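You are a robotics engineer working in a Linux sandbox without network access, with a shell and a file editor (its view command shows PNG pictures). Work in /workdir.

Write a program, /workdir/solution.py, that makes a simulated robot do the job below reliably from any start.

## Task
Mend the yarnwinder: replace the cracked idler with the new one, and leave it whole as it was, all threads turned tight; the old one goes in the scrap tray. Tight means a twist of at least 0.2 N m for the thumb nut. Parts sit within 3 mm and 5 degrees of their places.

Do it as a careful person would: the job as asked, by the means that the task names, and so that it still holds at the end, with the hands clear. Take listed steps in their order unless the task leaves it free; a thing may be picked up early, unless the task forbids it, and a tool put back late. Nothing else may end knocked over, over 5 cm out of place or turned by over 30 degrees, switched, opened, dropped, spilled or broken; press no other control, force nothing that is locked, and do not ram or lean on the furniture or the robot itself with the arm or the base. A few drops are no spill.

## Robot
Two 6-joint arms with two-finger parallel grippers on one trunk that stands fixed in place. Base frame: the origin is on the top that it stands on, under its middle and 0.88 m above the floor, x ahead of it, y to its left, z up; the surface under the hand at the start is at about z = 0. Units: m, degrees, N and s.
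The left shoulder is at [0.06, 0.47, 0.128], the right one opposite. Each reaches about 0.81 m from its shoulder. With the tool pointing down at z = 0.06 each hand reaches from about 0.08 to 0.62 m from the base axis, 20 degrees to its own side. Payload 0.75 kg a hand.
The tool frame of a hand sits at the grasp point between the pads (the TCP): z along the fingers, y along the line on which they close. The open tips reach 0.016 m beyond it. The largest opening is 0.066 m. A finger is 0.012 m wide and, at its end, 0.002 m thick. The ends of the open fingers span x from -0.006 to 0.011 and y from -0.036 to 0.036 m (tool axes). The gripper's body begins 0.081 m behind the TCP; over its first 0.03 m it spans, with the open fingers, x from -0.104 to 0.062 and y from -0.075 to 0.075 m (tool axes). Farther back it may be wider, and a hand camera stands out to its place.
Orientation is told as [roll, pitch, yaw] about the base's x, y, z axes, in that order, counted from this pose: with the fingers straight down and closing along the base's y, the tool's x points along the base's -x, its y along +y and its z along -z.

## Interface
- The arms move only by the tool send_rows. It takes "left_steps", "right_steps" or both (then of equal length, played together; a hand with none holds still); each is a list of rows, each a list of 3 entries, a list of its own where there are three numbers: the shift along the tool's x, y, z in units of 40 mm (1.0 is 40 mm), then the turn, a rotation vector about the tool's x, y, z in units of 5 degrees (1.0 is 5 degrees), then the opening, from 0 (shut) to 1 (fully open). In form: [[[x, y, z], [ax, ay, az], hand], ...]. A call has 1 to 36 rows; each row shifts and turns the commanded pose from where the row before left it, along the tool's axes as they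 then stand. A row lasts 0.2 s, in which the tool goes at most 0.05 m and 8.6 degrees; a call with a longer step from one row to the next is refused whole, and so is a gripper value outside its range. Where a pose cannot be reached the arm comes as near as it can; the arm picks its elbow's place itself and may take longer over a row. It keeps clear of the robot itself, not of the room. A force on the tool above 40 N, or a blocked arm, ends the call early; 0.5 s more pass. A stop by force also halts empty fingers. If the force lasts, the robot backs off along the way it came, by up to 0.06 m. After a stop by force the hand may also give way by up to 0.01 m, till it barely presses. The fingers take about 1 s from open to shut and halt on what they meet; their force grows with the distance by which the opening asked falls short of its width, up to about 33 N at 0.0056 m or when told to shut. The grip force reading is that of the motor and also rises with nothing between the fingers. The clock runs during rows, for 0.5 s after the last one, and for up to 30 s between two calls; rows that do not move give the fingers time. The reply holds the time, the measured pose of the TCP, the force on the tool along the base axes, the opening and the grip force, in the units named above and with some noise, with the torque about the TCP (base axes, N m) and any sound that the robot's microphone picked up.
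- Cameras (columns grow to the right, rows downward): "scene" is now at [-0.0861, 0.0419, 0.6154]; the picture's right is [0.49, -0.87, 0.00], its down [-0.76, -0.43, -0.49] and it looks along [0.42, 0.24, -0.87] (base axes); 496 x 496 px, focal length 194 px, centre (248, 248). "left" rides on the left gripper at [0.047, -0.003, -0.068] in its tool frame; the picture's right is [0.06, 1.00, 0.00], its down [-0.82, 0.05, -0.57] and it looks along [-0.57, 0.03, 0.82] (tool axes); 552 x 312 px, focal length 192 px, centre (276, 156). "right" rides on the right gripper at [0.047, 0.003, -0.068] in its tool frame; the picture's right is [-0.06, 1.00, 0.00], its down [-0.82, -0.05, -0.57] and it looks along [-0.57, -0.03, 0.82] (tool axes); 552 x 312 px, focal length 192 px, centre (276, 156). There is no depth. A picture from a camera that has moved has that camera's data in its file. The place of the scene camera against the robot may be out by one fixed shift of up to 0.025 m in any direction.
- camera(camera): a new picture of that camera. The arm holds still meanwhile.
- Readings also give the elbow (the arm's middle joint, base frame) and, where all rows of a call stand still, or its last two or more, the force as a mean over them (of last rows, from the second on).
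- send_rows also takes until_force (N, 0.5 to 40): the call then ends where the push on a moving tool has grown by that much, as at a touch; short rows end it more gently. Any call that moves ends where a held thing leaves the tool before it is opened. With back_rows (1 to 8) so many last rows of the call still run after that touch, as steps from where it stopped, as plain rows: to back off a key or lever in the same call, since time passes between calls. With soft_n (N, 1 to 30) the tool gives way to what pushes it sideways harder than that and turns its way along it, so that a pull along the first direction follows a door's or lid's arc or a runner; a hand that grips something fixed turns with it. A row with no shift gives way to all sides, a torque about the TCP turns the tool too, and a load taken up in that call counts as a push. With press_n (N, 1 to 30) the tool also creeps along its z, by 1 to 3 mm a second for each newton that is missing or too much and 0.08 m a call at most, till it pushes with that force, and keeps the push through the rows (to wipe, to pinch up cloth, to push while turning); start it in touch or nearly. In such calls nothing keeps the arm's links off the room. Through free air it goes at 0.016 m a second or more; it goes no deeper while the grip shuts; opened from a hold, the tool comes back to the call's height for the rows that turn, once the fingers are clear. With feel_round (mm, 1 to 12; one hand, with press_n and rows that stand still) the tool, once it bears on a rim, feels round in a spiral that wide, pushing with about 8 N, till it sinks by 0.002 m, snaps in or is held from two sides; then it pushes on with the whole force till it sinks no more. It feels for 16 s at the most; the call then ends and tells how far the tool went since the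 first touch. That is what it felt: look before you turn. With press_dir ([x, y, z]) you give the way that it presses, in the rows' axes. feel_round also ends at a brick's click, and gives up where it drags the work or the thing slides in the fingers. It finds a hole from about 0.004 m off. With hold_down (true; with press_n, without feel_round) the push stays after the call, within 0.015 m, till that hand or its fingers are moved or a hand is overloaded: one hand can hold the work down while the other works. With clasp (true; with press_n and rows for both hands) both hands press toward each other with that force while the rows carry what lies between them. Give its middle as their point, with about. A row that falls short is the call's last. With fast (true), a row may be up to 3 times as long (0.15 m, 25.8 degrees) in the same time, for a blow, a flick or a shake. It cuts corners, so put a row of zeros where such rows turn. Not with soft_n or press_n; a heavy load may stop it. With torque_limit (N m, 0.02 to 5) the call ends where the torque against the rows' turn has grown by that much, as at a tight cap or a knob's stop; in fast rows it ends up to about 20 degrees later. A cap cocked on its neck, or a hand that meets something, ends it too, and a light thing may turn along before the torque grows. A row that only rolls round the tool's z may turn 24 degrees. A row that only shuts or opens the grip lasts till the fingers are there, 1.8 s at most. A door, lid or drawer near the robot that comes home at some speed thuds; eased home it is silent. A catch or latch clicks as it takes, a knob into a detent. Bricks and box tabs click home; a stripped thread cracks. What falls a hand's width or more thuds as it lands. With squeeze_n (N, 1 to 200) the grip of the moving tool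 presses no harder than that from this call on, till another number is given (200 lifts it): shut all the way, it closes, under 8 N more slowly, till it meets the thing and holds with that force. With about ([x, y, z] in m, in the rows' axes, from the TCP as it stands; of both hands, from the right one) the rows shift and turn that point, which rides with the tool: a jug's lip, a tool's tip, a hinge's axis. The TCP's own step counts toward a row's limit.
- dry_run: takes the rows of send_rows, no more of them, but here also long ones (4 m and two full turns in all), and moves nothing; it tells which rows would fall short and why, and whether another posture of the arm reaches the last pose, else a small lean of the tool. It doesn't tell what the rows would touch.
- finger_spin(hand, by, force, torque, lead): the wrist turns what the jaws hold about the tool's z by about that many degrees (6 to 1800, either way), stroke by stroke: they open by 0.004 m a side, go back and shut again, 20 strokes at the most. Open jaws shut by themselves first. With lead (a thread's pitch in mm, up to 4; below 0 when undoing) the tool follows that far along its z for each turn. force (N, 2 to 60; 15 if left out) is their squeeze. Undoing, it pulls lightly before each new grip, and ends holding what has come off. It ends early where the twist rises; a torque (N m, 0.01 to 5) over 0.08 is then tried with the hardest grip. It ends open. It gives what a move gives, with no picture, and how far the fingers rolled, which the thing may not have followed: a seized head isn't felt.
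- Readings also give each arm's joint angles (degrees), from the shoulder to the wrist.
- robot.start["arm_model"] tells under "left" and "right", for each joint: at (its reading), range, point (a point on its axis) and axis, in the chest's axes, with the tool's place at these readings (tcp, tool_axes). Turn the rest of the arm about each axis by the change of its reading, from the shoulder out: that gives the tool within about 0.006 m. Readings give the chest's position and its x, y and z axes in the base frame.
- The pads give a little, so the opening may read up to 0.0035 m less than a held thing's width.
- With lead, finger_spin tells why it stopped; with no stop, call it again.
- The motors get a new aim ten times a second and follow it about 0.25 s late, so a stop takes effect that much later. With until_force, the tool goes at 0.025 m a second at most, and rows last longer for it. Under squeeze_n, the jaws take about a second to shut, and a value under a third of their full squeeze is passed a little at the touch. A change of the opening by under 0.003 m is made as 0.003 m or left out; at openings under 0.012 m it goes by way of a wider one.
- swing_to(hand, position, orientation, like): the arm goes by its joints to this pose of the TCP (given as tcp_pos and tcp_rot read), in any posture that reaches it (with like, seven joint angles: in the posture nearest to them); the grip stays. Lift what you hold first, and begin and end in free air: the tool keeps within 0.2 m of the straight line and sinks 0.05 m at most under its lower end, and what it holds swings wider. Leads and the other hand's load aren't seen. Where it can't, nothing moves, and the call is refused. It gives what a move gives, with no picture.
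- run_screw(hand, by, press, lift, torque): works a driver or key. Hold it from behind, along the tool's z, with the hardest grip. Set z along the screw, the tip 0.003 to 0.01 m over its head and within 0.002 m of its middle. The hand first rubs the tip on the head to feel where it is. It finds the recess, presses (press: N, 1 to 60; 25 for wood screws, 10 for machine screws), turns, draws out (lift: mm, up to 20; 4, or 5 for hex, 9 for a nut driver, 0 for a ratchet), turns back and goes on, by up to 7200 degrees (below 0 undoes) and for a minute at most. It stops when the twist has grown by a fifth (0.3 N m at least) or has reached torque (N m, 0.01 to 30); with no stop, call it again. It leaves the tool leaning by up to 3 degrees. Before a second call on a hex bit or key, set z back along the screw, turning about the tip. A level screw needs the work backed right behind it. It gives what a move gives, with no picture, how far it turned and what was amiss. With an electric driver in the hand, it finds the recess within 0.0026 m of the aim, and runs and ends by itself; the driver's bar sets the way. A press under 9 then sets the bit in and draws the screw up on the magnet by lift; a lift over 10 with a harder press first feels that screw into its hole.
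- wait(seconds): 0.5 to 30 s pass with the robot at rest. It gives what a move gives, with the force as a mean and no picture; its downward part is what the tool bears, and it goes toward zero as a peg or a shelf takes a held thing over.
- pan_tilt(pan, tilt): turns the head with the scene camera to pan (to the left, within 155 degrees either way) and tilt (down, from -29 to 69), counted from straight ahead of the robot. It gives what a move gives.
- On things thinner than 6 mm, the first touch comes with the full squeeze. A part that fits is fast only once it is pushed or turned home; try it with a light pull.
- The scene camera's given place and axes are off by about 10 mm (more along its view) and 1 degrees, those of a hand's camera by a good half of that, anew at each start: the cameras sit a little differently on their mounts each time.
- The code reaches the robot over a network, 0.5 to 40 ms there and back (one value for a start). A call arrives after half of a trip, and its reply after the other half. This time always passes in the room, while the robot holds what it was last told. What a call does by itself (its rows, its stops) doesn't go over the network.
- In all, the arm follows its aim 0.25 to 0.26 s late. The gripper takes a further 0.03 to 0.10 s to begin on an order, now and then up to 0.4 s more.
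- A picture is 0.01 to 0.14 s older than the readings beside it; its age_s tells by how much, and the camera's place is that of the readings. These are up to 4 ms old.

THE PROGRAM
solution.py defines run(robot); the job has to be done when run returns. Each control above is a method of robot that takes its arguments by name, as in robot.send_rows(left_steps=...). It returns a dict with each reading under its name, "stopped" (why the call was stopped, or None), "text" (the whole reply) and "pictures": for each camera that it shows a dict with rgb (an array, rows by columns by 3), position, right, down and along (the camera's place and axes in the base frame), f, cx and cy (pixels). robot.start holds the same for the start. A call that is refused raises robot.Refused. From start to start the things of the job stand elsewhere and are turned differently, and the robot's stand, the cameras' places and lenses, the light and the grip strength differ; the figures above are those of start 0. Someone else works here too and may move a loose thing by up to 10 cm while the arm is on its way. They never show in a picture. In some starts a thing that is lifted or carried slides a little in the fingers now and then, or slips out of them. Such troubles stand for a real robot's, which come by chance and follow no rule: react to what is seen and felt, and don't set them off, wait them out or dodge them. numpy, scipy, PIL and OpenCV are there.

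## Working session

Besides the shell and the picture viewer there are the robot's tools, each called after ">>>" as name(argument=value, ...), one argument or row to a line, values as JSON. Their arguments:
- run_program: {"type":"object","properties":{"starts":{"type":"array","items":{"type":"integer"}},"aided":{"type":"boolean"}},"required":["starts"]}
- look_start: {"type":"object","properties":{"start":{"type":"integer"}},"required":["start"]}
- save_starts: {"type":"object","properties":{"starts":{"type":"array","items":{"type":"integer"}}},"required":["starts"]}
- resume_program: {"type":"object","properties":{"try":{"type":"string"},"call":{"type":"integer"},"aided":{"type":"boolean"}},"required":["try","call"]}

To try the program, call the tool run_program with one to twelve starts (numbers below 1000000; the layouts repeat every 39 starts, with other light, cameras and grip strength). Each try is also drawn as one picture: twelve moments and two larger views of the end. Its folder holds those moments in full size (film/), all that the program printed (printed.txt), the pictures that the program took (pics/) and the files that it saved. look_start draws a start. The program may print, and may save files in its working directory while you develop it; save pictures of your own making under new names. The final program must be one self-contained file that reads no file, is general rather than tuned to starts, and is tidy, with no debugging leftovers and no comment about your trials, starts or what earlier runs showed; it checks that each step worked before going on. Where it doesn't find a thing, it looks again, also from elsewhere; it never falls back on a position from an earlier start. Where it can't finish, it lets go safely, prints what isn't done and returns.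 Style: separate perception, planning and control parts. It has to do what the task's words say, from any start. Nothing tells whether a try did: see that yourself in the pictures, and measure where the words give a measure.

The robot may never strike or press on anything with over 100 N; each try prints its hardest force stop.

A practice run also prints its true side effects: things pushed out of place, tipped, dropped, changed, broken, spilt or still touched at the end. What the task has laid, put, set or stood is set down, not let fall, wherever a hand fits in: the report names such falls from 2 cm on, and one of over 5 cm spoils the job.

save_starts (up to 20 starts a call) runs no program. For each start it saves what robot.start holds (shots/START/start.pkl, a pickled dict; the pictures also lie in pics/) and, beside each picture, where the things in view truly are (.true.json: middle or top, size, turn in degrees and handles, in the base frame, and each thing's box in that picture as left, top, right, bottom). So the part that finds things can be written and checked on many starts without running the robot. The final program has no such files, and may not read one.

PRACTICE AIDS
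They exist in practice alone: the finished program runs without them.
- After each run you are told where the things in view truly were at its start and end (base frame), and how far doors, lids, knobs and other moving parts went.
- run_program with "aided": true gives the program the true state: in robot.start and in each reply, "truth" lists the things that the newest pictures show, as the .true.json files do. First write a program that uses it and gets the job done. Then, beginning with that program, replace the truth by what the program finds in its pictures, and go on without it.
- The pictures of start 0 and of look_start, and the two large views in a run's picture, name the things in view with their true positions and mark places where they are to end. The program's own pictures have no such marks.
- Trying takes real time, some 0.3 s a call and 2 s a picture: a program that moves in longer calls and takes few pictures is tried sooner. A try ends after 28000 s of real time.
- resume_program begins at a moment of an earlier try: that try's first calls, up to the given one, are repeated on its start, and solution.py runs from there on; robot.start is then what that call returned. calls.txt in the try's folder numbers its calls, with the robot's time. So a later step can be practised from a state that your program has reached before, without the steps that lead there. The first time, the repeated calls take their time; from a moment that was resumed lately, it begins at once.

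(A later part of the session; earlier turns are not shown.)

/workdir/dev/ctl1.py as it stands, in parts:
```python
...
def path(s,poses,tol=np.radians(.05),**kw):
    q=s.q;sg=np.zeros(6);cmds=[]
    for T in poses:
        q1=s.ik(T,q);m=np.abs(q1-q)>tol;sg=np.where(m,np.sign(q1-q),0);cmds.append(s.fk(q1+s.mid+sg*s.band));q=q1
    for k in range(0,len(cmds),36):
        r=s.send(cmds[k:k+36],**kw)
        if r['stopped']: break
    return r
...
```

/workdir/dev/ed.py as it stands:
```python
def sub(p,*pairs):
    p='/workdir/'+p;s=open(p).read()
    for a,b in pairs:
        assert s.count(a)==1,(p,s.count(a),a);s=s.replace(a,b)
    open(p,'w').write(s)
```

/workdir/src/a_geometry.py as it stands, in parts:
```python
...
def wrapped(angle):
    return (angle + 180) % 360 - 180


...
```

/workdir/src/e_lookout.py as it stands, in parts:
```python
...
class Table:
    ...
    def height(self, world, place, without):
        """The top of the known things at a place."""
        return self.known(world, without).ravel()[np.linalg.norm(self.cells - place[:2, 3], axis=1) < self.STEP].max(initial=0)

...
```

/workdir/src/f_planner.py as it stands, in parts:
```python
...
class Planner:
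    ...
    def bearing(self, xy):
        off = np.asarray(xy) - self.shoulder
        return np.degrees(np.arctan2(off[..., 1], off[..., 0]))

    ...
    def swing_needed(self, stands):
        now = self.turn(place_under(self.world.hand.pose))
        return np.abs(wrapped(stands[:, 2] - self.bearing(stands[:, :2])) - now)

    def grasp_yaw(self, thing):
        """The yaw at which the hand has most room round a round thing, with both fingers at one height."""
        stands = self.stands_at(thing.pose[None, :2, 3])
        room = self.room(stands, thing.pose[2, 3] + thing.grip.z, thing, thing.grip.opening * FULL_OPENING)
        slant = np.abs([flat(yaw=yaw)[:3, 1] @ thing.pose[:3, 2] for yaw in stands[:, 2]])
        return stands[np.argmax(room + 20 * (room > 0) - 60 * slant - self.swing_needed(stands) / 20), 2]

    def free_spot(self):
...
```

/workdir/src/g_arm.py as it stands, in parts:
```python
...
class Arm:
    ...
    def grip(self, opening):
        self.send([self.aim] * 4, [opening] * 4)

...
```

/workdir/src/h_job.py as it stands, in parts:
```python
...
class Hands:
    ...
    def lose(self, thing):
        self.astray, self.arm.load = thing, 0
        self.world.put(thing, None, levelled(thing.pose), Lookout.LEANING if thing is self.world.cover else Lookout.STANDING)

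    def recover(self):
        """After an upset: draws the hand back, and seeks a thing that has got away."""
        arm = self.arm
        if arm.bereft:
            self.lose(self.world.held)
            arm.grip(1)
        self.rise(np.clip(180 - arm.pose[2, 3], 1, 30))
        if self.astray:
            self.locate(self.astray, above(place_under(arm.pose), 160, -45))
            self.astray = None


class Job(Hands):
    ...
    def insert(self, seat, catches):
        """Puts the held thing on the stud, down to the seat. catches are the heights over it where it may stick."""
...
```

```bash
cd /workdir && cat dev/drive.py dev/ed.py dev/wrapper.py dev/wrapper_fumble.py t7.py t18.py; ls runs | tail -40
```

```text
"""dev harness: builds sol.py from src/, records calls, replays logs"""
import sys,glob,pickle,os,numpy as np
np.set_printoptions(precision=2,suppress=True,linewidth=200)
def source(): return ''.join(open(f).read() for f in sorted(glob.glob('/workdir/src/*.py')))
def module():
    import types
    m=types.ModuleType('sol');sys.modules['sol']=m;src=source();path=f'/tmp/sol_{os.getpid()}.py';open(path,'w').write(src);exec(compile(src,path,'exec'),m.__dict__);return m
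class Rec:
    def __init__(s,robot): s.r=robot; s.start=robot.start; s.Refused=robot.Refused; s.log=[('start',{},robot.start)]
    def __getattr__(s,n):
        f=getattr(s.r,n)
        def g(**kw):
            r=f(**kw); s.log.append((n,kw,r)); return r
        return g
    def save(s):
        for k in range(0,len(s.log),120): pickle.dump(s.log[k:k+120],open('log.pkl' if k==0 else f'log_{k:04d}.pkl','wb'))
def wrap(main):
    def run(robot):
        robot=Rec(robot)
        try: main(robot)
        finally: robot.save()
    return run
def logof(run): return sum([pickle.load(open(f,'rb')) for f in sorted(glob.glob(sorted(glob.glob(f'/workdir/runs/{run}*'))[0]+'/log*.pkl'))],[])
def truth(r): return {t['name']:t for t in r.get('truth') or [] if 'centre' in t}
def overlay(S,w,pic,scale=2):
    import cv2
    im=cv2.resize(np.clip(255*pic.light**(1/2.2),0,255).astype(np.uint8)[:,:,::-1],None,fx=scale,fy=scale,interpolation=cv2.INTER_CUBIC)
    things,bodies=w.scene(pic.camera);idx,P,n,pa,_=S.visible_edges(pic,bodies,range(len(things)));uv=pic.pixels(P)
    off,wt=pic.find_edges(uv,n,pa,np.full(len(uv),2.5))
    for u,o,k,nn in zip(uv,off,wt,n):
        a=((u+.5)*scale).astype(int);cv2.circle(im,(int(a[0]),int(a[1])),1,(255,0,255) if k<=.2 else (0,255,255) if abs(o)<.6 else (0,0,255),-1)
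    return np.ascontiguousarray(im[::-1,::-1]) if pic.camera is w.camera else im
def sheet(ims,cols,out='/workdir/v/a.png'):
    import cv2
    h=max(i.shape[0] for i in ims);wd=max(i.shape[1] for i in ims);ims=[cv2.copyMakeBorder(i,0,h-i.shape[0],0,wd-i.shape[1],0) for i in ims]
    while len(ims)%cols: ims.append(ims[0]*0)
    cv2.imwrite(out,np.vstack([np.hstack(ims[r:r+cols]) for r in range(0,len(ims),cols)]))
def assemble(S,w,W):
    w.put(w.base,None,W,S.spread(30,0.1,0.05,10));w.put(w.cover,w.base,np.eye(4),S.spread(.3,.1,.1,.3))
    w.put(w.crank,w.cover,S.flat(S.DRIVE_X),S.spread(.4,.2,.5,2));w.put(w.cone,w.cover,S.flat(S.SPINDLE_X),S.spread(.4,.2,.5))
    w.put(w.nut,w.base,S.flat(z=55),S.spread(.1,.2));w.put(w.old,w.base,S.flat(z=27),S.spread(.1))
def tpose(S,t,dx=0): return S.flat(*np.array(t['centre'][:2])*1000,0,t['yaw'])@S.flat(dx)

# ---- tracing of the job, checkpoints, replay
import time,io,copy
def tsum(robot):
    t={}
    for n,a,r in robot.log[-3:]: t.update(truth(r))
    return ' '.join(f"{k.split()[0][:3]}{k.split()[-1][:3]}{(1000*np.array(x['centre'])).round().astype(int).tolist()}y{x['yaw']:.0f}t{x['tilt']}".replace(', ',',') for k,x in t.items() if k in('yarnwinder base','new idler','wheel cover','thumb nut','winder crank','winding cone','cracked idler','scrap tray'))
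def fumble(S,robot,P,rng,chance):
    """practice only: opens the fingers in mid-carry, to exercise the recovery"""
    send=S.Arm.send;st=dict(held=None,left=None,done=set(),step=None)
    ps=S.Job.persist
    def persist(self,step): st['step']=step.__name__;return ps(self,step)
    S.Job.persist=persist
    def h(self,aims,openings=None):
        t=self.world.held
        if t is not st['held']:
            st['held']=t;st['left']=None
            if t and st['step'] not in st['done'] and rng.random()<chance.get(st['step'],0):
                st['left']=int(rng.integers(3,8) if t.name=='cover' else rng.integers(3,10) if rng.random()<.55 else rng.integers(10,28))
            if t: st['done'].add(st['step'])
        if st['left'] is None or openings: return send(self,aims,openings)
        if len(aims)<=st['left']: st['left']-=len(aims);return send(self,aims)
        n=st['left'];st['left']=None;aims=list(aims[:n+2]);o=min(1,(t.grip.width+12)/66)
        send(self,aims+[aims[-1]]*2,[0]*n+[o]*(len(aims)-n+2));where=t.pose[:3,3].round(),t.seen_from(self.world.base)[:3,3].round()
        try: send(self,[aims[-1]]*5,[0]*5)
        finally: P('FUMBLE',t.name,*where,tsum(robot))
    S.Arm.send=h
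def trace(S,robot,out):
    """logs estimates (and truth, if aided) to a file"""
    f=open(out,'w',buffering=1);T0=time.time()
    def P(*a): print(f'[{len(robot.log)-1}]',*a,file=f)
    def hook(cls,name,after):
        g=getattr(cls,name)
        def h(self,*a,**k):
            r=g(self,*a,**k);after(self,r,*a,**k);return r
        setattr(cls,name,h)
    v=lambda T:np.r_[T[:3,3],S.yaw_of(T),S.tilt_of(T)].round(1)
    cf=S.Lookout.confirm
    def confirm(self,pic,thing,slack):
        w=self.world;b=thing.seen_from(w.hand);ag=[];A=w.agreement
        w.agreement=lambda *a:(ag.append(A(*a)),ag[-1])[1]
        try: r=cf(self,pic,thing,slack)
        finally: del w.agreement
        d=S.step_between(b,thing.seen_from(w.hand));tcp=S.inverse(thing.pose)@w.hand.pose@S.FINGERS_DOWN
        P('  look',thing.name,'OK' if r else 'NO',' '.join(f'{t.name[:3]}{t.edges_found}/{t.edges_sought}' for t in w.parts(thing)+[w.hand]),'ag',np.round(ag,2),'d',(d*[1,1,1,57,57,57]).round(1)[[0,1,2,5]],'tcp',v(tcp),
          *([f'nut {w.nut.local[2,3]:.2f}'] if w.nut.parent is thing else []),*([f'crank {S.yaw_of(w.crank.local):.1f}'] if w.crank.rides_on(thing) else []))
        if S.KEEP is not None: S.KEEP.append((len(robot.log)-1,overlay(S,w,pic,1.4)))
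        return r
    S.Lookout.confirm=confirm;S.KEEP=None
    def ml(self,r,pic):
        w=self.world;t=w.held;P('  load',t.name,' '.join(f'{t.name[:3]}{t.edges_found}/{t.edges_sought}' for t in w.parts(t)),v(S.FINGERS_DOWN@t.local),'w',round(w.width,1))
    hook(S.Lookout,'measure_load',ml)
    def fo(self,r,poses,free=True):
        if not free:
            w=self.world;P('  push miss',self.miss(poses[-1])[:3].round(1),'held z',round(w.held.pose[2,3],1) if w.held else '')
    hook(S.Arm,'follow',fo)
    hook(S.Arm,'settle',lambda self,r,goal,within=.7:P('  settle',(self.miss(goal)*[1,1,1,57,57,57]).round(1),'droop',np.degrees(self.droop).round(1)))
    hook(S.Arm,'roll',lambda self,r,c,angles,o=None:len(angles)==3 and P('  roll',angles[0],'twist',self.twist,'lag',np.degrees(self.lag[5]).round(2),'w',round(self.width,1)))
    hook(S.Planner,'route',lambda self,r,goal:P('  route to',v(goal@S.FINGERS_DOWN),'z',*[round(p[2,3]) for p in sum(r,[])[::6]],'rows',*map(len,r)))
    ps=S.Job.persist
    def persist(self,step):
        P('STEP',step.__name__,'clock',robot.log[-1][2].get('clock'),'real',round(time.time()-T0),tsum(robot))
        ck=dict(world=self.world,table=self.lookout.table,arm={k:x for k,x in self.arm.__dict__.items() if k not in('robot',)},job={k:x for k,x in self.__dict__.items() if k not in('robot','world','arm','lookout','planner')})
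        pickle.dump(ck,open(f'ck_{step.__name__}_{len(robot.log)-1}.pkl','wb'))
        return ps(self,step)
    S.Job.persist=persist
    S.print=lambda *a:(P('PRINT',*a,tsum(robot)),print(f'[{len(robot.log)-1}]',*a))
    return P
def restore(S,robot,path):
    ck=pickle.load(open(path,'rb'));j=S.Job.__new__(S.Job);j.__dict__.update(ck['job']);j.robot=robot;j.world=ck['world']
    j.arm=S.Arm.__new__(S.Arm);j.arm.__dict__.update(ck['arm']);j.arm.robot=robot
    j.lookout=S.Lookout(robot,j.world);j.lookout.table=ck['table'];j.planner=S.Planner(j.world,j.lookout.table);return j
class Replay:
    class End(BaseException): pass
    class Refused(Exception): pass
    def __init__(s,log): s.all=log;s.start=log[0][2];s.k=0
    def __getattr__(s,n):
        def g(**kw):
            s.k+=1
            if s.k>=len(s.all) or s.all[s.k][0]!=n: raise s.End(f'replay ends at {s.k} ({n})')
            return s.all[s.k][2]
        return g
def sub(p,*pairs):
    p='/workdir/'+p;s=open(p).read()
    for a,b in pairs:
        assert s.count(a)==1,(p,s.count(a),a);s=s.replace(a,b)
    open(p,'w').write(s)
import sys; sys.path.insert(0,'/workdir/dev')
from drive import *
S=module()
@wrap
def run(robot):
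    open('src.py','w').write(source());trace(S,robot,'trace.txt');S.run(robot)
import sys; sys.path.insert(0,'/workdir/dev')
from drive import *
S=module()
@wrap
def run(robot):
    open('src.py','w').write(source());P=trace(S,robot,'trace.txt')
    rng=np.random.default_rng(int(robot.start['pictures']['scene']['rgb'].sum()))
    fumble(S,robot,P,rng,dict(remove_nut=.6,remove_old_idler=.5,fit_new_idler=.5,refit_nut=.5,scrap_old_idler=.5,park_works=.2,refit_works=.2))
    S.run(robot)
import sys; sys.path.insert(0,'dev')
from fake import *
for k in map(int,sys.argv[1:]):
    os.makedirs(f'/tmp/fk{k}',exist_ok=True);os.chdir(f'/tmp/fk{k}')
    S=module();f=Fake(S,k);r=Rec(f);trace(S,r,'trace.txt');t0=time.time();S.run(r);print(k,f.result(),len(r.log),sum(n=='camera' for n,_,_ in r.log),round(time.time()-t0))
import sys; sys.path.insert(0,'dev')
from fake import *
for k in map(int,sys.argv[1:]):
    os.makedirs(f'/tmp/fk{k}',exist_ok=True);os.chdir(f'/tmp/fk{k}')
    S=module();f=Fake(S,k);r=Rec(f);P=trace(S,r,'trace.txt');fumble(S,r,P,np.random.default_rng(k),dict(remove_nut=.7,remove_old_idler=.6,fit_new_idler=.6,refit_nut=.6,scrap_old_idler=.5,park_works=.3,refit_works=.3));t0=time.time();S.run(r);print(k,f.result(),len(r.log),sum(n=='camera' for n,_,_ in r.log),round(time.time()-t0))
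030_start0
031_start0
031_start1
031_start14
031_start18
031_start2
031_start22
031_start27
031_start31
031_start33
031_start36
031_start5
031_start9
032_start0
033_start0
033_start10
033_start11
033_start12
033_start13
033_start15
033_start2
033_start3
033_start4
033_start6
033_start7
033_start8
034_start1
034_start14
034_start16
034_start17
034_start18
034_start19
034_start20
034_start21
034_start22
034_start23
034_start5
034_start9
035_start14
036_start14
```

```bash
cd /workdir && cat dev/fake.py; cat t17.py t11.py t12.py
```

```text
"""kinematic stand-in for the robot, to test the program's logic offline"""
from drive import *
import json,cv2
from scipy.spatial.transform import Rotation
class Fake:
    class Refused(Exception): pass
    def __init__(s,S,k,events=None):
        s.S=S;s.start=st=pickle.load(open(f'/workdir/shots/{k}/start.pkl','rb'));s.events=events or (lambda s:None);s.n=0
        t={x['name']:x for x in json.load(open(f'/workdir/shots/{k}/pics/000_scene.true.json'))['things'] if 'centre' in x}
        s.ch=S.Chain(st['arm_model']['left'],st['chest position']);s.w=w=S.World(s.ch,S.camera_pose(st['pictures']['scene']))
        s.q=s.ch.solve(S.pose_read(st,'left'),np.radians(st['left_joint angles'])[S.Chain.JOINTS]);s.width=65.9;w.arm_moved(s.q,s.width);s.aim=s.ch.pose(s.q)
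        w.fit(S.Picture(st['pictures']['left'],w.camera),[w.hand],(25,16,12,8,5,3,2,2));s.rng=np.random.default_rng(k)
        w.bias=np.radians(s.rng.normal(size=6)*[.5,.5,.5,2,2,2]);w.sag*=0
        assemble(S,w,tpose(S,t['wheel cover'],5.5));w.put(w.tray,None,tpose(S,t['scrap tray']),S.spread());w.put(w.new,None,tpose(S,t['new idler']),S.spread())
        s.turning=None;s.twist=0;s.tight=0;s.clock=0;s.lost=False
    def reply(s,stopped=None):
        P=s.ch.pose(s.q);S=s.S
        return {'stopped':stopped,'text':'','clock':round(s.clock,1),'left_tcp_pos':list(P[:3,3]/1000),'left_tcp_rot':list(Rotation.from_matrix((P@S.FINGERS_DOWN)[:3,:3]).as_euler('xyz',degrees=True)),'left_joint angles':list(np.insert(np.degrees(s.q),2,0)),'left_width':s.width/1000,'left_torque':[0,0,s.twist]}
    def support(s,t):
        S,w=s.S,s.w;b=t.seen_from(w.base);y=t.seen_from(w.tray);r=np.linalg.norm(b[:2,3])
        if r<12:
            seat,top={'nut':(62.3,66.5),'cover':(0,20.5)}.get(t.name,(27,66.5))
            return (w.base,seat) if r<1.3 or b[2,3]<top-1 else (None,top)
        if t is w.cover: return None,-1.5
        if w.cover.parent is w.base and -100<b[0,3]<90 and abs(b[1,3])<26: return None,55
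        if -108<b[0,3]<130 and abs(b[1,3])<47: return None,24
        return (w.tray,4) if (np.abs(y[:2,3])<(25,12)).all() else (None,0)
    def row(s,o):
        S,w=s.S,s.w;tool,tw=s.ch.forward(s.q);give=np.radians([0,-1,-.3,0,0,0])+w.laden*4.4/137e3*tw.T@(0,0,1,tool[1,3],-tool[0,3],0)
        a=s.ch.solve(s.aim,s.q)-give;F=S.Arm.FRICTION;q=np.clip(s.q,a-F,a+F);old=w.hand.pose;t=w.held
        if t:
            z=s.support(t)[1];w.arm_moved(q,s.width);d=z-t.pose[2,3]
            if d>0: q=s.ch.solve(S.flat(z=d)@s.ch.pose(q),q)
        s.q=q;w.arm_moved(q,s.width);s.twist=.02;s.clock+=.2
        if s.turning is not None:
            d=S.wrapped(S.yaw_of(S.place_under(w.hand.pose))-S.yaw_of(S.place_under(old)));up=w.hand.pose[2,3]-s.z0
            if s.turning is w.crank: w.crank.local=w.crank.local@S.flat(yaw=d)
            else:
                z=w.nut.local[2,3]+d/360*1.25*.95-s.tight;s.tight=max(0,55-z);w.nut.local=S.flat(z=np.clip(z,55,62.3));s.twist=.1+s.tight/1.25*360*.015
                if up>2:
                    if z>62.25: w.nut.local=S.flat(z=62.3+up);w.attach(w.nut,w.hand,S.spread());s.turning=None
                    else: s.q=s.ch.solve(S.flat(z=2-up)@s.ch.pose(q),q);w.arm_moved(s.q,s.width)
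        if o>0:
            if t:
                p,z=s.support(t);fall=t.pose[2,3]-z
                if fall>2: print('   FAKE: fall',t.name,round(fall,1))
                P=S.flat(z=z)@S.levelled(t.pose);w.put(t,p,S.flat(z=z) if p is w.base else P if p is None else S.inverse(p.pose)@P,S.spread())
            s.turning=None;s.width=65.9*o
        elif not t and s.turning is None:
            s.width=0
            for t in (w.nut,w.cover,w.old,w.new,w.crank):
                m=S.step_between(S.above(t.pose,t.grip.z,t.grip.x),w.hand.pose)
                if np.abs(m[:3]).max()<6:
                    s.width=t.grip.width;s.z0=w.hand.pose[2,3]
                    if t is w.crank or t is w.nut and t.parent is w.base: s.turning=t
                    else:
                        if t.period==1 and t.parent is None: t.local=S.flat(*t.pose[:3,3],S.yaw_of(S.place_under(w.hand.pose)))
                        w.attach(t,w.hand,S.spread())
                    break
        w.arm_moved(s.q,s.width)
    def send_rows(s,left_steps):
        s.n+=1;s.events(s)
        assert len(left_steps)<=36
        for sh,tu,o in left_steps:
            sh,tu=np.array(sh)*40,np.array(tu)*5
            if np.linalg.norm(sh)>50 or np.linalg.norm(tu)>(24 if np.abs(np.r_[sh,tu[:2]]).max()<1e-6 else 8.6): raise s.Refused(f'step {sh} {tu}')
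            s.aim=s.S.nudged(s.aim,np.r_[sh,np.radians(tu)]);s.row(o)
        assert abs(s.q[5])<np.radians(170)
        return s.reply()
    def swing_to(s,hand,position,orientation,like=None):
        if hand=='left': s.aim=s.S.pose_read({'left_tcp_rot':orientation,'left_tcp_pos':position},'left');s.row(1)
        return s.reply()
    def camera(s,camera):
        S,w=s.S,s.w;shot=dict(s.start['pictures']['left']);H,W=shot['rgb'].shape[:2];px=S.grid(np.arange(W),np.arange(H))
        rays=np.c_[(px+.5-[shot['cx'],shot['cy']])/shot['f'],np.ones(len(px))];pa=S.cast(w.scene(w.camera)[1],rays)[1]
        im=np.array(list(S.PAINTS.values()),np.float32)[pa].reshape(H,W,3);im=cv2.GaussianBlur(im**2.2,(0,0),.7)**(1/2.2)
        shot['rgb']=np.clip(im+s.rng.normal(size=im.shape)*1.5,0,255).astype(np.uint8);return {'stopped':None,'pictures':{'left':shot}}
    def result(s):
        w=s.w;return ' '.join(f"{t.name}:{t.parent.name if t.parent else '-'}{t.local[2,3]:.0f}" for t in (w.nut,w.cover,w.old,w.new))+f' tight {s.tight/1.25*360*.015:.2f} crank {s.S.yaw_of(w.crank.local):.1f}'
import sys; sys.path.insert(0,'dev')
from drive import *
S=module();L=logof(sys.argv[1]);R=Replay(L)
import glob
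ck=glob.glob(f'runs/{sys.argv[1]}/ck_remove_nut_*')[0];R.k=int(ck.split('_')[-1][:-4]);j=restore(S,R,ck)
j.reach(j.world.nut);j.undo_nut();w=j.world
j.arm.grip(0);w.attach(w.nut,w.hand,S.spread(1.5,.7,1));j.arm.load=.5;j.arm.move(S.flat(z=11)@j.arm.pose,3,free=False)
pic=j.lookout.picture();print(R.k,w.nut.seen_from(w.base)[:3,3],S.tilt_of(w.nut.seen_from(w.base)))
sv=w.save();print(j.lookout.confirm(pic,w.base,.5),S.share(w.parts(w.base)),w.nut.seen_from(w.base)[:3,3]);w.restore(sv)
w.loosen(w.base,S.spread(3,4,3));print(j.lookout.confirm(pic,w.base,.5),S.share(w.parts(w.base)),w.nut.seen_from(w.base)[:3,3],w.base.pose[2,3],S.tilt_of(w.base.pose))
import sys; sys.path.insert(0,'dev')
from drive import *
import cv2
# t11 RUN call call ... : raw pictures
L=logof(sys.argv[1]);ims=[]
for k in map(int,sys.argv[2:]):
    im=np.ascontiguousarray(L[k][2]['pictures']['left']['rgb'][::-1,::-1,::-1]);cv2.putText(im,str(k),(5,20),0,.6,(0,255,255),2);ims.append(im)
sheet(ims,2 if len(ims)<7 else 3)
import sys; sys.path.insert(0,'dev')
from drive import *
# t12 RUN from to name : readings and truth
L=logof(sys.argv[1])
for k in range(int(sys.argv[2]),int(sys.argv[3])+1):
    n,a,r=L[k];t=truth(r)
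    print(k,n,len(a.get('left_steps',[])),(1000*np.array(r['left_tcp_pos'])).round(1) if 'left_tcp_pos' in r else '',r.get('left_width'),r.get('left_grasp_force'),r.get('left_ft_force'),*[(x[:9],(1000*np.array(t[x]['centre'])).round(1).tolist(),t[x]['yaw']) for x in sys.argv[4:] if x in t])
```

```bash
cd /workdir && cat > /tmp/e1.py <<'EOF'
import sys; sys.path.insert(0,'dev')
from ed import sub
sub('src/f_planner.py',
('''        """The yaw at which the hand has most room round a round thing, with both fingers at one height."""
''','''        """The yaw at which the hand has most room round a round thing, with both fingers at one height.

        Close to the shoulder, the hand has to stay in line with the arm to keep off the trunk.
        """
'''),
('''        return stands[np.argmax(room + 20 * (room > 0) - 60 * slant - self.swing_needed(stands) / 20), 2]
''','''        turns = np.abs(wrapped(stands[:, 2] - self.bearing(stands[:, :2])))
        cramp = np.maximum(np.minimum(148 + turns, 198) - np.linalg.norm(stands[0, :2] - self.shoulder), 0)
        return stands[np.argmax(room + 20 * (room > 0) - 60 * slant - 3 * cramp - self.swing_needed(stands) / 20), 2]
'''))
sub('src/h_job.py',
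('''        if arm.bereft:
            self.lose(self.world.held)
            arm.grip(1)
''','''        if arm.bereft:
            self.lose(self.world.held)
        if not self.world.held and arm.opening == 0:
            arm.grip(1 if self.astray else np.clip((arm.width + 10) / FULL_OPENING, 0.6, 1))
'''))
EOF
python3 /tmp/e1.py; grep -h STEP runs/034_start17/trace.txt | cut -c1-330; echo; grep -h STEP runs/034_start23/trace.txt | cut -c1-330; tail -1 runs/034_start17/trace.txt | cut -c1-330
```

```text
[0] STEP survey clock 0.0 real 0 yarbas[269,110,59]y-79t0 newidl[225,294,8]y-56t0 whecov[266,125,51]y-79t0 thunut[267,120,62]y-79t0 wincra[252,197,87]y-79t1 wincon[277,74,99]y-79t0 scrtra[323,354,14]y-96t0
[15] STEP remove_nut clock None real 211 yarbas[269,110,59]y-79t0 newidl[225,294,8]y-56t0 whecov[266,125,51]y-79t0 thunut[267,120,62]y-79t0 wincra[252,197,87]y-79t1 wincon[277,74,99]y-79t0 scrtra[323,354,14]y-96t0
[93] STEP park_works clock None real 1218 yarbas[269,110,59]y-79t0 newidl[225,294,8]y-56t0 whecov[266,126,51]y-79t0 thunut[134,116,7]y40t0 wincra[252,197,87]y-79t1 wincon[276,74,99]y-79t0 craidl[267,120,35]y-79t0 scrtra[323,354,14]y-96t0
[124] STEP remove_old_idler clock None real 1454 yarbas[269,110,59]y-79t0 newidl[225,294,8]y-56t0 whecov[330,342,49]y-116t1 thunut[134,116,7]y40t0 wincra[361,407,88]y-116t0 wincon[306,290,99]y-117t6 scrtra[323,354,14]y-96t0 craidl[267,120,35]y-79t0
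[149] STEP fit_new_idler clock None real 1591 yarbas[269,110,59]y-79t0 newidl[225,294,8]y-56t0 whecov[330,342,49]y-116t1 thunut[134,116,7]y40t0 wincra[361,407,88]y-116t0 wincon[306,290,99]y-117t6 craidl[103,189,8]y-96t0 scrtra[323,354,14]y-96t0
[183] STEP refit_works clock None real 1768 yarbas[269,110,59]y-79t0 newidl[267,120,35]y-73t0 whecov[332,341,49]y-113t1 thunut[134,116,7]y40t0 wincra[361,407,88]y-116t0 wincon[311,287,98]y-115t7 scrtra[323,354,14]y-96t0
[250] STEP set_crank clock None real 2301 yarbas[269,110,59]y-79t0 newidl[267,120,35]y-72t0 whecov[266,125,51]y-78t0 thunut[134,116,7]y40t0 wincra[258,197,87]y-94t0 wincon[277,74,99]y-63t0 scrtra[323,354,14]y-96t0
[272] STEP refit_nut clock None real 2385 yarbas[269,110,59]y-79t0 newidl[267,120,35]y-72t0 whecov[266,125,51]y-78t0 thunut[134,116,7]y40t0 wincra[252,196,87]y-79t0 wincon[277,74,99]y-63t0 craidl[103,189,8]y-96t0 scrtra[323,354,14]y-96t0
[393] STEP scrap_old_idler clock 758.4 real 3359 yarbas[270,109,59]y-79t0 newidl[268,120,35]y-72t0 whecov[267,125,50]y-78t0 thunut[268,119,62]y-26t0 wincra[253,196,87]y-79t1 wincon[277,74,99]y-64t0 scrtra[323,354,14]y-96t0
[444] STEP set_crank clock None real 3586 yarbas[270,109,59]y-79t0 newidl[268,120,35]y-72t0 whecov[267,125,50]y-78t0 thunut[268,119,62]y-26t0 wincra[254,197,87]y-81t1 wincon[277,74,99]y-64t0 craidl[324,351,12]y-77t0 scrtra[324,353,14]y-96t0

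[0] STEP survey clock 0.0 real 0 yarbas[165,68,59]y-80t0 newidl[230,270,8]y-74t0 whecov[162,84,51]y-80t0 thunut[163,78,62]y-80t0 wincra[150,155,87]y-80t1 wincon[172,33,99]y-80t0 scrtra[354,280,14]y9t0
[15] STEP remove_nut clock None real 199 yarbas[165,68,59]y-80t0 newidl[230,270,8]y-74t0 whecov[162,84,51]y-80t0 thunut[163,78,62]y-80t0 wincra[150,155,87]y-80t1 wincon[172,33,99]y-80t0 craidl[163,78,35]y-80t0 scrtra[354,280,14]y9t0
[130] STEP park_works clock None real 1437 yarbas[165,68,59]y-80t0 newidl[230,270,8]y-74t0 whecov[163,83,51]y-79t0 thunut[286,88,7]y56t0 wincra[150,154,87]y-80t0 wincon[172,32,99]y-85t1 scrtra[354,280,14]y9t0
[177] STEP remove_old_idler clock None real 1798 yarbas[165,68,59]y-80t0 newidl[230,270,8]y-74t0 whecov[367,277,49]y29t0 thunut[286,88,7]y56t0 wincra[304,242,88]y29t0 wincon[418,303,99]y24t7 scrtra[354,280,14]y9t0
[205] STEP fit_new_idler clock None real 1949 yarbas[165,68,59]y-80t0 newidl[230,270,8]y-74t0 whecov[367,277,49]y29t0 thunut[286,88,7]y56t0 wincra[304,242,88]y29t0 wincon[418,303,99]y24t7 craidl[364,60,8]y-52t0 scrtra[354,280,14]y9t0
[256] STEP refit_works clock None real 2173 yarbas[165,68,59]y-80t0 newidl[163,79,35]y-133t0 whecov[367,277,49]y29t0 thunut[286,88,7]y56t0 wincra[304,242,88]y29t0 wincon[418,303,99]y24t7 craidl[364,60,8]y-52t0 scrtra[354,280,14]y9t0
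[311] STEP set_crank clock None real 2619 yarbas[165,68,59]y-80t0 newidl[163,78,35]y-133t0 whecov[163,84,51]y-80t0 thunut[286,88,7]y56t0 wincra[155,155,87]y-92t0 wincon[172,33,99]y-90t0 craidl[364,60,8]y-52t0 scrtra[354,280,14]y9t0
[338] STEP refit_nut clock None real 2703 yarbas[165,68,59]y-80t0 newidl[163,78,35]y-133t0 whecov[163,84,51]y-80t0 thunut[286,88,7]y56t0 wincra[150,155,87]y-81t0 wincon[172,32,99]y-90t0 craidl[364,60,8]y-52t0 scrtra[354,280,14]y9t0
[422] STEP scrap_old_idler clock 792.9 real 3488 yarbas[165,68,59]y-80t0 newidl[163,78,35]y-133t0 whecov[163,84,50]y-80t0 thunut[163,78,62]y-5t0 wincra[150,155,87]y-81t0 wincon[171,33,99]y-90t0 craidl[364,60,8]y-52t0 scrtra[354,280,14]y9t0
[452] STEP set_crank clock None real 3612 yarbas[165,68,59]y-80t0 newidl[163,78,35]y-133t0 whecov[163,84,50]y-80t0 thunut[163,78,62]y-5t0 wincra[150,155,87]y-81t0 wincon[171,33,99]y-90t0 craidl[355,279,12]y-80t0 scrtra[355,279,14]y9t0
[468]   push miss [ 0.5 -0.6 -1. ] held z 
```

```bash
cd /workdir && awk '/STEP refit_works/,/STEP set_crank/' runs/034_start17/trace.txt | cut -c1-170; python3 t12.py 034_start17 205 250 "winding cone" "winder crank" "wheel cover" | cut -c1-220
```

```text
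[183] STEP refit_works clock None real 1768 yarbas[269,110,59]y-79t0 newidl[267,120,35]y-73t0 whecov[332,341,49]y-113t1 thunut[134,116,7]y40t0 wincra[361,407,88]y-116t0 w
[183]   route to [ 335.7  340.3  160.2 -117.3    0.8] z 58 125 170 170 170 160 rows 11 20
[186]   look cover OK cov85/88 cra22/27 con35/44 han155/164 ag [0.86] d [-0.2  3.2  1.2  3. ] tcp [-10.   -3.  160.8  -2.9   0.4] crank -0.0
[187]   route to [ 335.9  340.    85.6 -114.5    1. ] z 148 86 rows 7
[189]   look cover OK cov114/116 cra30/36 con30/39 han166/166 ag [0.86] d [ 0.2  0.3 -0.5  0.1] tcp [-10.9  -0.5  88.5  -0.    0.1] crank -0.0
[194]   settle [-1.   0.1  1.5  0.3  0.   0.1] droop [-0.3 -1.1 -0.4  0.   0.3 -0.1]
[196]   look cover OK cov126/131 cra32/42 con12/27 han157/160 ag [0.84] d [ 0.1  0.3 -0.2  0.1] tcp [-11.7   1.7  61.5  -0.2   0.2] crank -0.0
[201]   settle [-0.7 -0.2 -0.   0.1  0.  -0. ] droop [-0.3 -1.2 -0.3  0.   0.4 -0.1]
[204]   push miss [-0.5  2.2 -3.6] held z 13.4
[205]   load cover cov135/136 cra30/34 con26/32 [ 11.2   0.3 -61.9   0.    0.3] w 53.0
[205]   route to [361.6 142.1 122.  -80.1   0.3] z 86 97 75 87 rows 2 16 4
[209]   load cover cov122/137 cra30/34 con20/32 [ 11.1   0.3 -62.   -0.    0.4] w 53.0
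[209]   look base OK bas44/57 new86/88 han157/160 ag [0.66] d [-1.5 -0.5  0.4  0.3] tcp [ -9.8 101.4 120.5  -0.1   0.4]
[209]   route to [261.6 126.  112.5 -79.8   0.4] z 112 130 rows 11
[213]   load cover cov124/135 cra30/34 con27/32 [ 11.2   0.3 -62.    0.    0.4] w 53.0
[213]   look base OK bas80/87 new0/0 han157/160 ag [0.56] d [ 1.4  0.3  0.2 -0.1] tcp [-10.1   0.3  90.6 -34.5   0.3]
[215]   load cover cov127/138 cra30/34 con20/32 [ 11.1   0.3 -62.    0.    0.3] w 53.0
[215]   look base OK bas82/105 new0/0 han157/160 ag [0.76] d [-0.6  0.2 -0.1 -0. ] tcp [-10.1  -0.2  89.4  34.8   0.4]
[221]   settle [-1.2  0.7 -1.1 -0.1 -0.3 -0.1] droop [-0.3 -1.1  0.3  0.   0.2 -0.1]
[222]   push miss [-0.6  0.  -1.7] held z 16.2
[223]   push miss [-1.3  0.2 -3.5] held z 12.6
[224]   push miss [-0.9  0.4 -3.2] held z 12.3
[225]   push miss [-0.6  0.3 -6. ] held z 8.2
[226]   push miss [-1.   0.7 -5.6] held z 7.7
[227]   push miss [-0.7  0.9 -5.4] held z 7.5
[228]   push miss [-1.3  0.8 -5.4] held z 7.5
[228]   route to [261.8 125.6 112.5 -79.5   0.3] z 80 rows 4
[232]   load cover cov119/137 cra22/28 con14/32 [ 15.   -0.9 -60.7   0.1   4.5] w 53.0
[232]   look base OK bas80/92 new0/0 han157/160 ag [0.57] d [ 0.6 -0.6  0.1 -0.1] tcp [-11.7   0.9  90.3 -34.7   0.2]
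[234]   load cover cov118/136 cra23/28 con12/32 [ 14.9  -0.9 -60.7   0.1   4.5] w 53.0
[234]   look base OK bas81/98 new0/0 han157/160 ag [0.78] d [-0.1  0.1 -0.1  0.2] tcp [-12.6   1.   89.   34.2   0.3]
[240]   settle [-0.5 -0.1  1.3  0.  -0.1 -0.1] droop [-0.2 -1.   0.3 -0.   0.3 -0. ]
[241]   push miss [-0.3  0.5 -2.4] held z 17.0
[242]   push miss [-0.4  0.5 -4.3] held z 13.3
[243]   push miss [ 0.3  0.7 -3.8] held z 12.9
[244]   push miss [-0.9  1.3 -3.6] held z 12.6
[245]   push miss [ 1.2 -0.8 -2.1] held z 11.2
[246]   push miss [ 0.3  0.1 -0.3] held z 2.3
[247]   push miss [-0.1  0.4 -2.6] held z 0.6
[250]   look base OK bas147/150 cov131/136 cra16/29 con16/30 new0/0 han164/164 ag [0.76] d [ 0.  -0.7 -0.2 -0.2] tcp [-10.8   0.6  62.4   0.2   4.9] crank -0.2
[250] STEP set_crank clock None real 2301 yarbas[269,110,59]y-79t0 newidl[267,120,35]y-72t0 whecov[266,125,51]y-78t0 thunut[134,116,7]y40t0 wincra[258,197,87]y-94t0 winco
205 camera 0  None None None ('winding c', [313.0, 291.0, 111.0], -111.0) ('winder cr', [362.0, 406.0, 98.0], -115.0) ('wheel cov', [334.0, 339.0, 64.0], -113.0)
206 send_rows 2 [340.  345.2 100.1] 0.053 33.0 [-0.2, 0.6, -13.7] ('winding c', [314.0, 290.0, 136.0], -111.0) ('winder cr', [364.0, 404.0, 123.0], -115.0) ('wheel cov', [336.0, 338.0, 89.0], -113.0)
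207 send_rows 16 [369.3 150.7  76.9] 0.053 33.0 [-13.1, 15.2, -5.5] ('winding c', [377.0, 92.0, 113.0], -77.0) ('winder cr', [354.0, 215.0, 101.0], -81.0) ('wheel cov', [368.0, 144.0, 67.0], -79.0)
208 send_rows 4 [367.1 151.8 119.1] 0.053 32.3 [-2.7, 1.8, -12.2] ('winding c', [376.0, 93.0, 155.0], -76.0) ('winder cr', [352.0, 215.0, 144.0], -81.0) ('wheel cov', [366.0, 145.0, 109.0], -79.0)
209 camera 0  None None None ('winding c', [376.0, 93.0, 156.0], -76.0) ('winder cr', [352.0, 215.0, 144.0], -81.0) ('wheel cov', [366.0, 145.0, 109.0], -78.0)
210 send_rows 11 [270.8 130.7 115.1] 0.053 32.9 [-1.8, 1.6, -0.7] ('winding c', [278.0, 72.0, 152.0], -76.0) ('winder cr', [254.0, 194.0, 139.0], -80.0) ('wheel cov', [269.0, 124.0, 105.0], -78.0)
211 send_rows 5 [269.6 131.2  91.4] 0.053 32.6 [2.1, -2.4, 3.0] ('winding c', [277.0, 72.0, 128.0], -76.0) ('winder cr', [253.0, 195.0, 115.0], -80.0) ('wheel cov', [268.0, 124.0, 81.0], -78.0)
212 send_rows 8 [269.2 131.3  89.4] 0.053 33.4 [-1.9, 1.4, -0.3] ('winding c', [242.0, 76.0, 126.0], -111.0) ('winder cr', [292.0, 191.0, 113.0], -115.0) ('wheel cov', [264.0, 125.0, 79.0], -113.0)
213 camera 0  None None None ('winding c', [242.0, 77.0, 126.0], -111.0) ('winder cr', [292.0, 191.0, 113.0], -115.0) ('wheel cov', [264.0, 125.0, 79.0], -113.0)
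214 send_rows 15 [268.7 131.8  88.2] 0.053 32.6 [0.4, 0.6, -2.0] ('winding c', [307.0, 89.0, 124.0], -42.0) ('winder cr', [218.0, 176.0, 113.0], -46.0) ('wheel cov', [270.0, 127.0, 78.0], -44.0)
215 camera 0  None None None ('winding c', [307.0, 89.0, 124.0], -42.0) ('winder cr', [218.0, 176.0, 113.0], -46.0) ('wheel cov', [270.0, 127.0, 78.0], -44.0)
216 send_rows 8 [268.3 132.3  87.8] 0.053 33.2 [2.7, -3.8, 0.9] ('winding c', [277.0, 73.0, 124.0], -76.0) ('winder cr', [252.0, 196.0, 112.0], -80.0) ('wheel cov', [266.0, 125.0, 77.0], -78.0)
217 send_rows 1 [270.  131.3  86.6] 0.053 32.7 [0.9, -4.2, 3.3] ('winding c', [278.0, 73.0, 123.0], -76.0) ('winder cr', [254.0, 195.0, 110.0], -81.0) ('wheel cov', [268.0, 124.0, 76.0], -79.0)
218 send_rows 1 [269.5 132.5  84.9] 0.053 33.0 [6.8, -8.8, -0.5] ('winding c', [277.0, 74.0, 121.0], -76.0) ('winder cr', [253.0, 196.0, 109.0], -81.0) ('wheel cov', [268.0, 125.0, 75.0], -79.0)
219 send_rows 1 [268.7 133.6  83.3] 0.053 33.1 [5.9, -9.5, -1.9] ('winding c', [277.0, 75.0, 120.0], -76.0) ('winder cr', [253.0, 197.0, 108.0], -81.0) ('wheel cov', [267.0, 127.0, 73.0], -79.0)
220 send_rows 1 [269.2 132.4  85.8] 0.053 32.7 [-2.9, 6.3, -7.3] ('winding c', [277.0, 74.0, 122.0], -76.0) ('winder cr', [253.0, 196.0, 110.0], -81.0) ('wheel cov', [267.0, 125.0, 76.0], -79.0)
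221 send_rows 1 [269.7 131.7  85.4] 0.053 32.6 [4.9, -7.3, -0.9] ('winding c', [278.0, 73.0, 122.0], -76.0) ('winder cr', [254.0, 195.0, 109.0], -81.0) ('wheel cov', [268.0, 125.0, 75.0], -79.0)
222 send_rows 6 [268.8 132.1  77. ] 0.053 33.1 [2.1, -2.2, 3.8] ('winding c', [277.0, 76.0, 115.0], -76.0) ('winder cr', [253.0, 196.0, 101.0], -81.0) ('wheel cov', [267.0, 125.0, 67.0], -78.0)
223 send_rows 4 [269.1 131.5  73.3] 0.053 32.9 [2.1, -4.2, 8.4] ('winding c', [277.0, 74.0, 115.0], -77.0) ('winder cr', [254.0, 195.0, 98.0], -81.0) ('wheel cov', [267.0, 124.0, 63.0], -79.0)
224 send_rows 13 [269.2 131.9  73. ] 0.053 32.6 [8.0, -15.7, -0.9] ('winding c', [277.0, 74.0, 115.0], -76.0) ('winder cr', [255.0, 196.0, 97.0], -82.0) ('wheel cov', [267.0, 125.0, 63.0], -79.0)
225 send_rows 6 [269.  132.1  68.8] 0.053 33.2 [0.8, -0.3, 9.8] ('winding c', [276.0, 78.0, 115.0], -76.0) ('winder cr', [254.0, 195.0, 91.0], -80.0) ('wheel cov', [267.0, 125.0, 59.0], -79.0)
226 send_rows 13 [269.5 131.8  68.3] 0.053 33.1 [6.9, -16.0, 2.2] ('winding c', [277.0, 78.0, 115.0], -76.0) ('winder cr', [256.0, 194.0, 92.0], -81.0) ('wheel cov', [268.0, 125.0, 59.0], -79.0)
227 send_rows 13 [269.6 132.2  68.2] 0.053 32.9 [7.9, -13.7, 2.3] ('winding c', [277.0, 78.0, 115.0], -75.0) ('winder cr', [262.0, 196.0, 90.0], -93.0) ('wheel cov', [268.0, 125.0, 59.0], -79.0)
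228 send_rows 13 [269.6 131.6  68.2] 0.053 32.6 [7.6, -13.5, 3.0] ('winding c', [277.0, 78.0, 115.0], -71.0) ('winder cr', [261.0, 194.0, 91.0], -93.0) ('wheel cov', [268.0, 125.0, 59.0], -79.0)
229 send_rows 4 [268.9 132.7 109.6] 0.053 32.5 [-0.4, 1.1, -13.7] ('winding c', [276.0, 79.0, 150.0], -70.0) ('winder cr', [259.0, 199.0, 130.0], -96.0) ('wheel cov', [267.0, 126.0, 100.0], -78.0)
230 send_rows 4 [269.  132.7  91.1] 0.053 33.2 [1.5, -3.3, 3.2] ('winding c', [276.0, 79.0, 132.0], -70.0) ('winder cr', [259.0, 199.0, 110.0], -96.0) ('wheel cov', [267.0, 126.0, 81.0], -78.0)
231 send_rows 8 [269.1 132.8  89.2] 0.053 33.1 [0.7, -2.1, 1.0] ('winding c', [245.0, 83.0, 130.0], -105.0) ('winder cr', [299.0, 191.0, 108.0], -131.0) ('wheel cov', [264.0, 126.0, 80.0], -113.0)
232 camera 0  None None None ('winding c', [245.0, 83.0, 130.0], -105.0) ('winder cr', [299.0, 191.0, 108.0], -131.0) ('wheel cov', [264.0, 126.0, 80.0], -113.0)
233 send_rows 15 [269.  133.8  87.8] 0.053 33.0 [-2.3, 3.0, -1.8] ('winding c', [304.0, 95.0, 129.0], -36.0) ('winder cr', [223.0, 185.0, 108.0], -62.0) ('wheel cov', [270.0, 129.0, 78.0], -44.0)
234 camera 0  None None None ('winding c', [305.0, 95.0, 129.0], -36.0) ('winder cr', [223.0, 185.0, 108.0], -62.0) ('wheel cov', [270.0, 129.0, 78.0], -44.0)
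235 send_rows 8 [268.8 134.8  87.3] 0.053 33.1 [-2.2, 4.6, -0.9] ('winding c', [277.0, 81.0, 128.0], -69.0) ('winder cr', [258.0, 201.0, 107.0], -95.0) ('wheel cov', [267.0, 128.0, 78.0], -78.0)
236 send_rows 1 [269.6 131.2  85. ] 0.053 32.7 [-8.1, 15.8, -5.8] ('winding c', [276.0, 75.0, 121.0], -70.0) ('winder cr', [260.0, 196.0, 109.0], -96.0) ('wheel cov', [267.0, 125.0, 75.0], -79.0)
237 send_rows 1 [269.1 130.8  84.1] 0.053 32.9 [-3.8, 9.0, -3.0] ('winding c', [275.0, 74.0, 120.0], -71.0) ('winder cr', [259.0, 196.0, 108.0], -96.0) ('wheel cov', [267.0, 125.0, 74.0], -79.0)
238 send_rows 1 [268.4 130.4  83.3] 0.053 32.8 [9.6, -16.4, -3.1] ('winding c', [275.0, 74.0, 119.0], -70.0) ('winder cr', [258.0, 195.0, 108.0], -96.0) ('wheel cov', [266.0, 124.0, 73.0], -79.0)
239 send_rows 1 [267.5 132.5  83.1] 0.053 32.6 [-0.9, -0.9, -11.4] ('winding c', [274.0, 75.0, 119.0], -70.0) ('winder cr', [257.0, 197.0, 108.0], -96.0) ('wheel cov', [265.0, 126.0, 73.0], -78.0)
240 send_rows 1 [268.5 130.7  83.1] 0.053 33.0 [0.9, -2.8, -11.0] ('winding c', [275.0, 74.0, 120.0], -70.0) ('winder cr', [258.0, 195.0, 108.0], -96.0) ('wheel cov', [266.0, 125.0, 73.0], -78.0)
241 send_rows 4 [269.  130.7  77.8] 0.053 32.7 [0.7, -5.0, 5.6] ('winding c', [275.0, 74.0, 115.0], -70.0) ('winder cr', [257.0, 196.0, 103.0], -96.0) ('wheel cov', [267.0, 125.0, 67.0], -78.0)
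242 send_rows 4 [269.  130.4  74.1] 0.053 33.2 [2.8, -5.0, 10.6] ('winding c', [275.0, 73.0, 115.0], -70.0) ('winder cr', [259.0, 195.0, 103.0], -96.0) ('wheel cov', [267.0, 124.0, 64.0], -78.0)
243 send_rows 13 [269.1 131.2  73.7] 0.053 33.0 [8.1, -16.2, 2.2] ('winding c', [274.0, 74.0, 115.0], -70.0) ('winder cr', [259.0, 195.0, 103.0], -97.0) ('wheel cov', [267.0, 125.0, 64.0], -79.0)
244 send_rows 13 [269.9 130.2  73.4] 0.053 32.2 [5.4, -11.8, -2.2] ('winding c', [275.0, 73.0, 115.0], -70.0) ('winder cr', [261.0, 195.0, 98.0], -95.0) ('wheel cov', [268.0, 124.0, 63.0], -79.0)
245 send_rows 13 [267.4 131.9  72.1] 0.053 32.8 [7.5, -13.6, -2.8] ('winding c', [274.0, 74.0, 108.0], -63.0) ('winder cr', [258.0, 197.0, 97.0], -96.0) ('wheel cov', [265.0, 126.0, 62.0], -79.0)
246 send_rows 5 [268.4 131.4  63.2] 0.053 32.7 [1.5, -4.0, 4.3] ('winding c', [275.0, 73.0, 99.0], -63.0) ('winder cr', [258.0, 197.0, 88.0], -94.0) ('wheel cov', [266.0, 125.0, 53.0], -78.0)
247 send_rows 2 [268.8 130.8  61.5] 0.053 32.8 [2.0, -4.2, 9.6] ('winding c', [277.0, 74.0, 99.0], -63.0) ('winder cr', [259.0, 196.0, 87.0], -94.0) ('wheel cov', [267.0, 125.0, 51.0], -78.0)
248 send_rows 1 [268.7 131.   61.5] 0.053 32.6 [-2.5, 5.0, -0.7] ('winding c', [277.0, 74.0, 99.0], -63.0) ('winder cr', [258.0, 196.0, 87.0], -94.0) ('wheel cov', [267.0, 125.0, 51.0], -78.0)
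249 send_rows 4 [268.8 131.8  61.7] 0.066 0.0 [0.3, 0.0, 0.6] ('winding c', [277.0, 74.0, 99.0], -63.0) ('winder cr', [258.0, 197.0, 87.0], -94.0) ('wheel cov', [266.0, 125.0, 51.0], -78.0)
250 camera 0  None None None ('winding c', [277.0, 74.0, 99.0], -63.0) ('winder cr', [258.0, 197.0, 87.0], -94.0) ('wheel cov', [266.0, 125.0, 51.0], -78.0)
```

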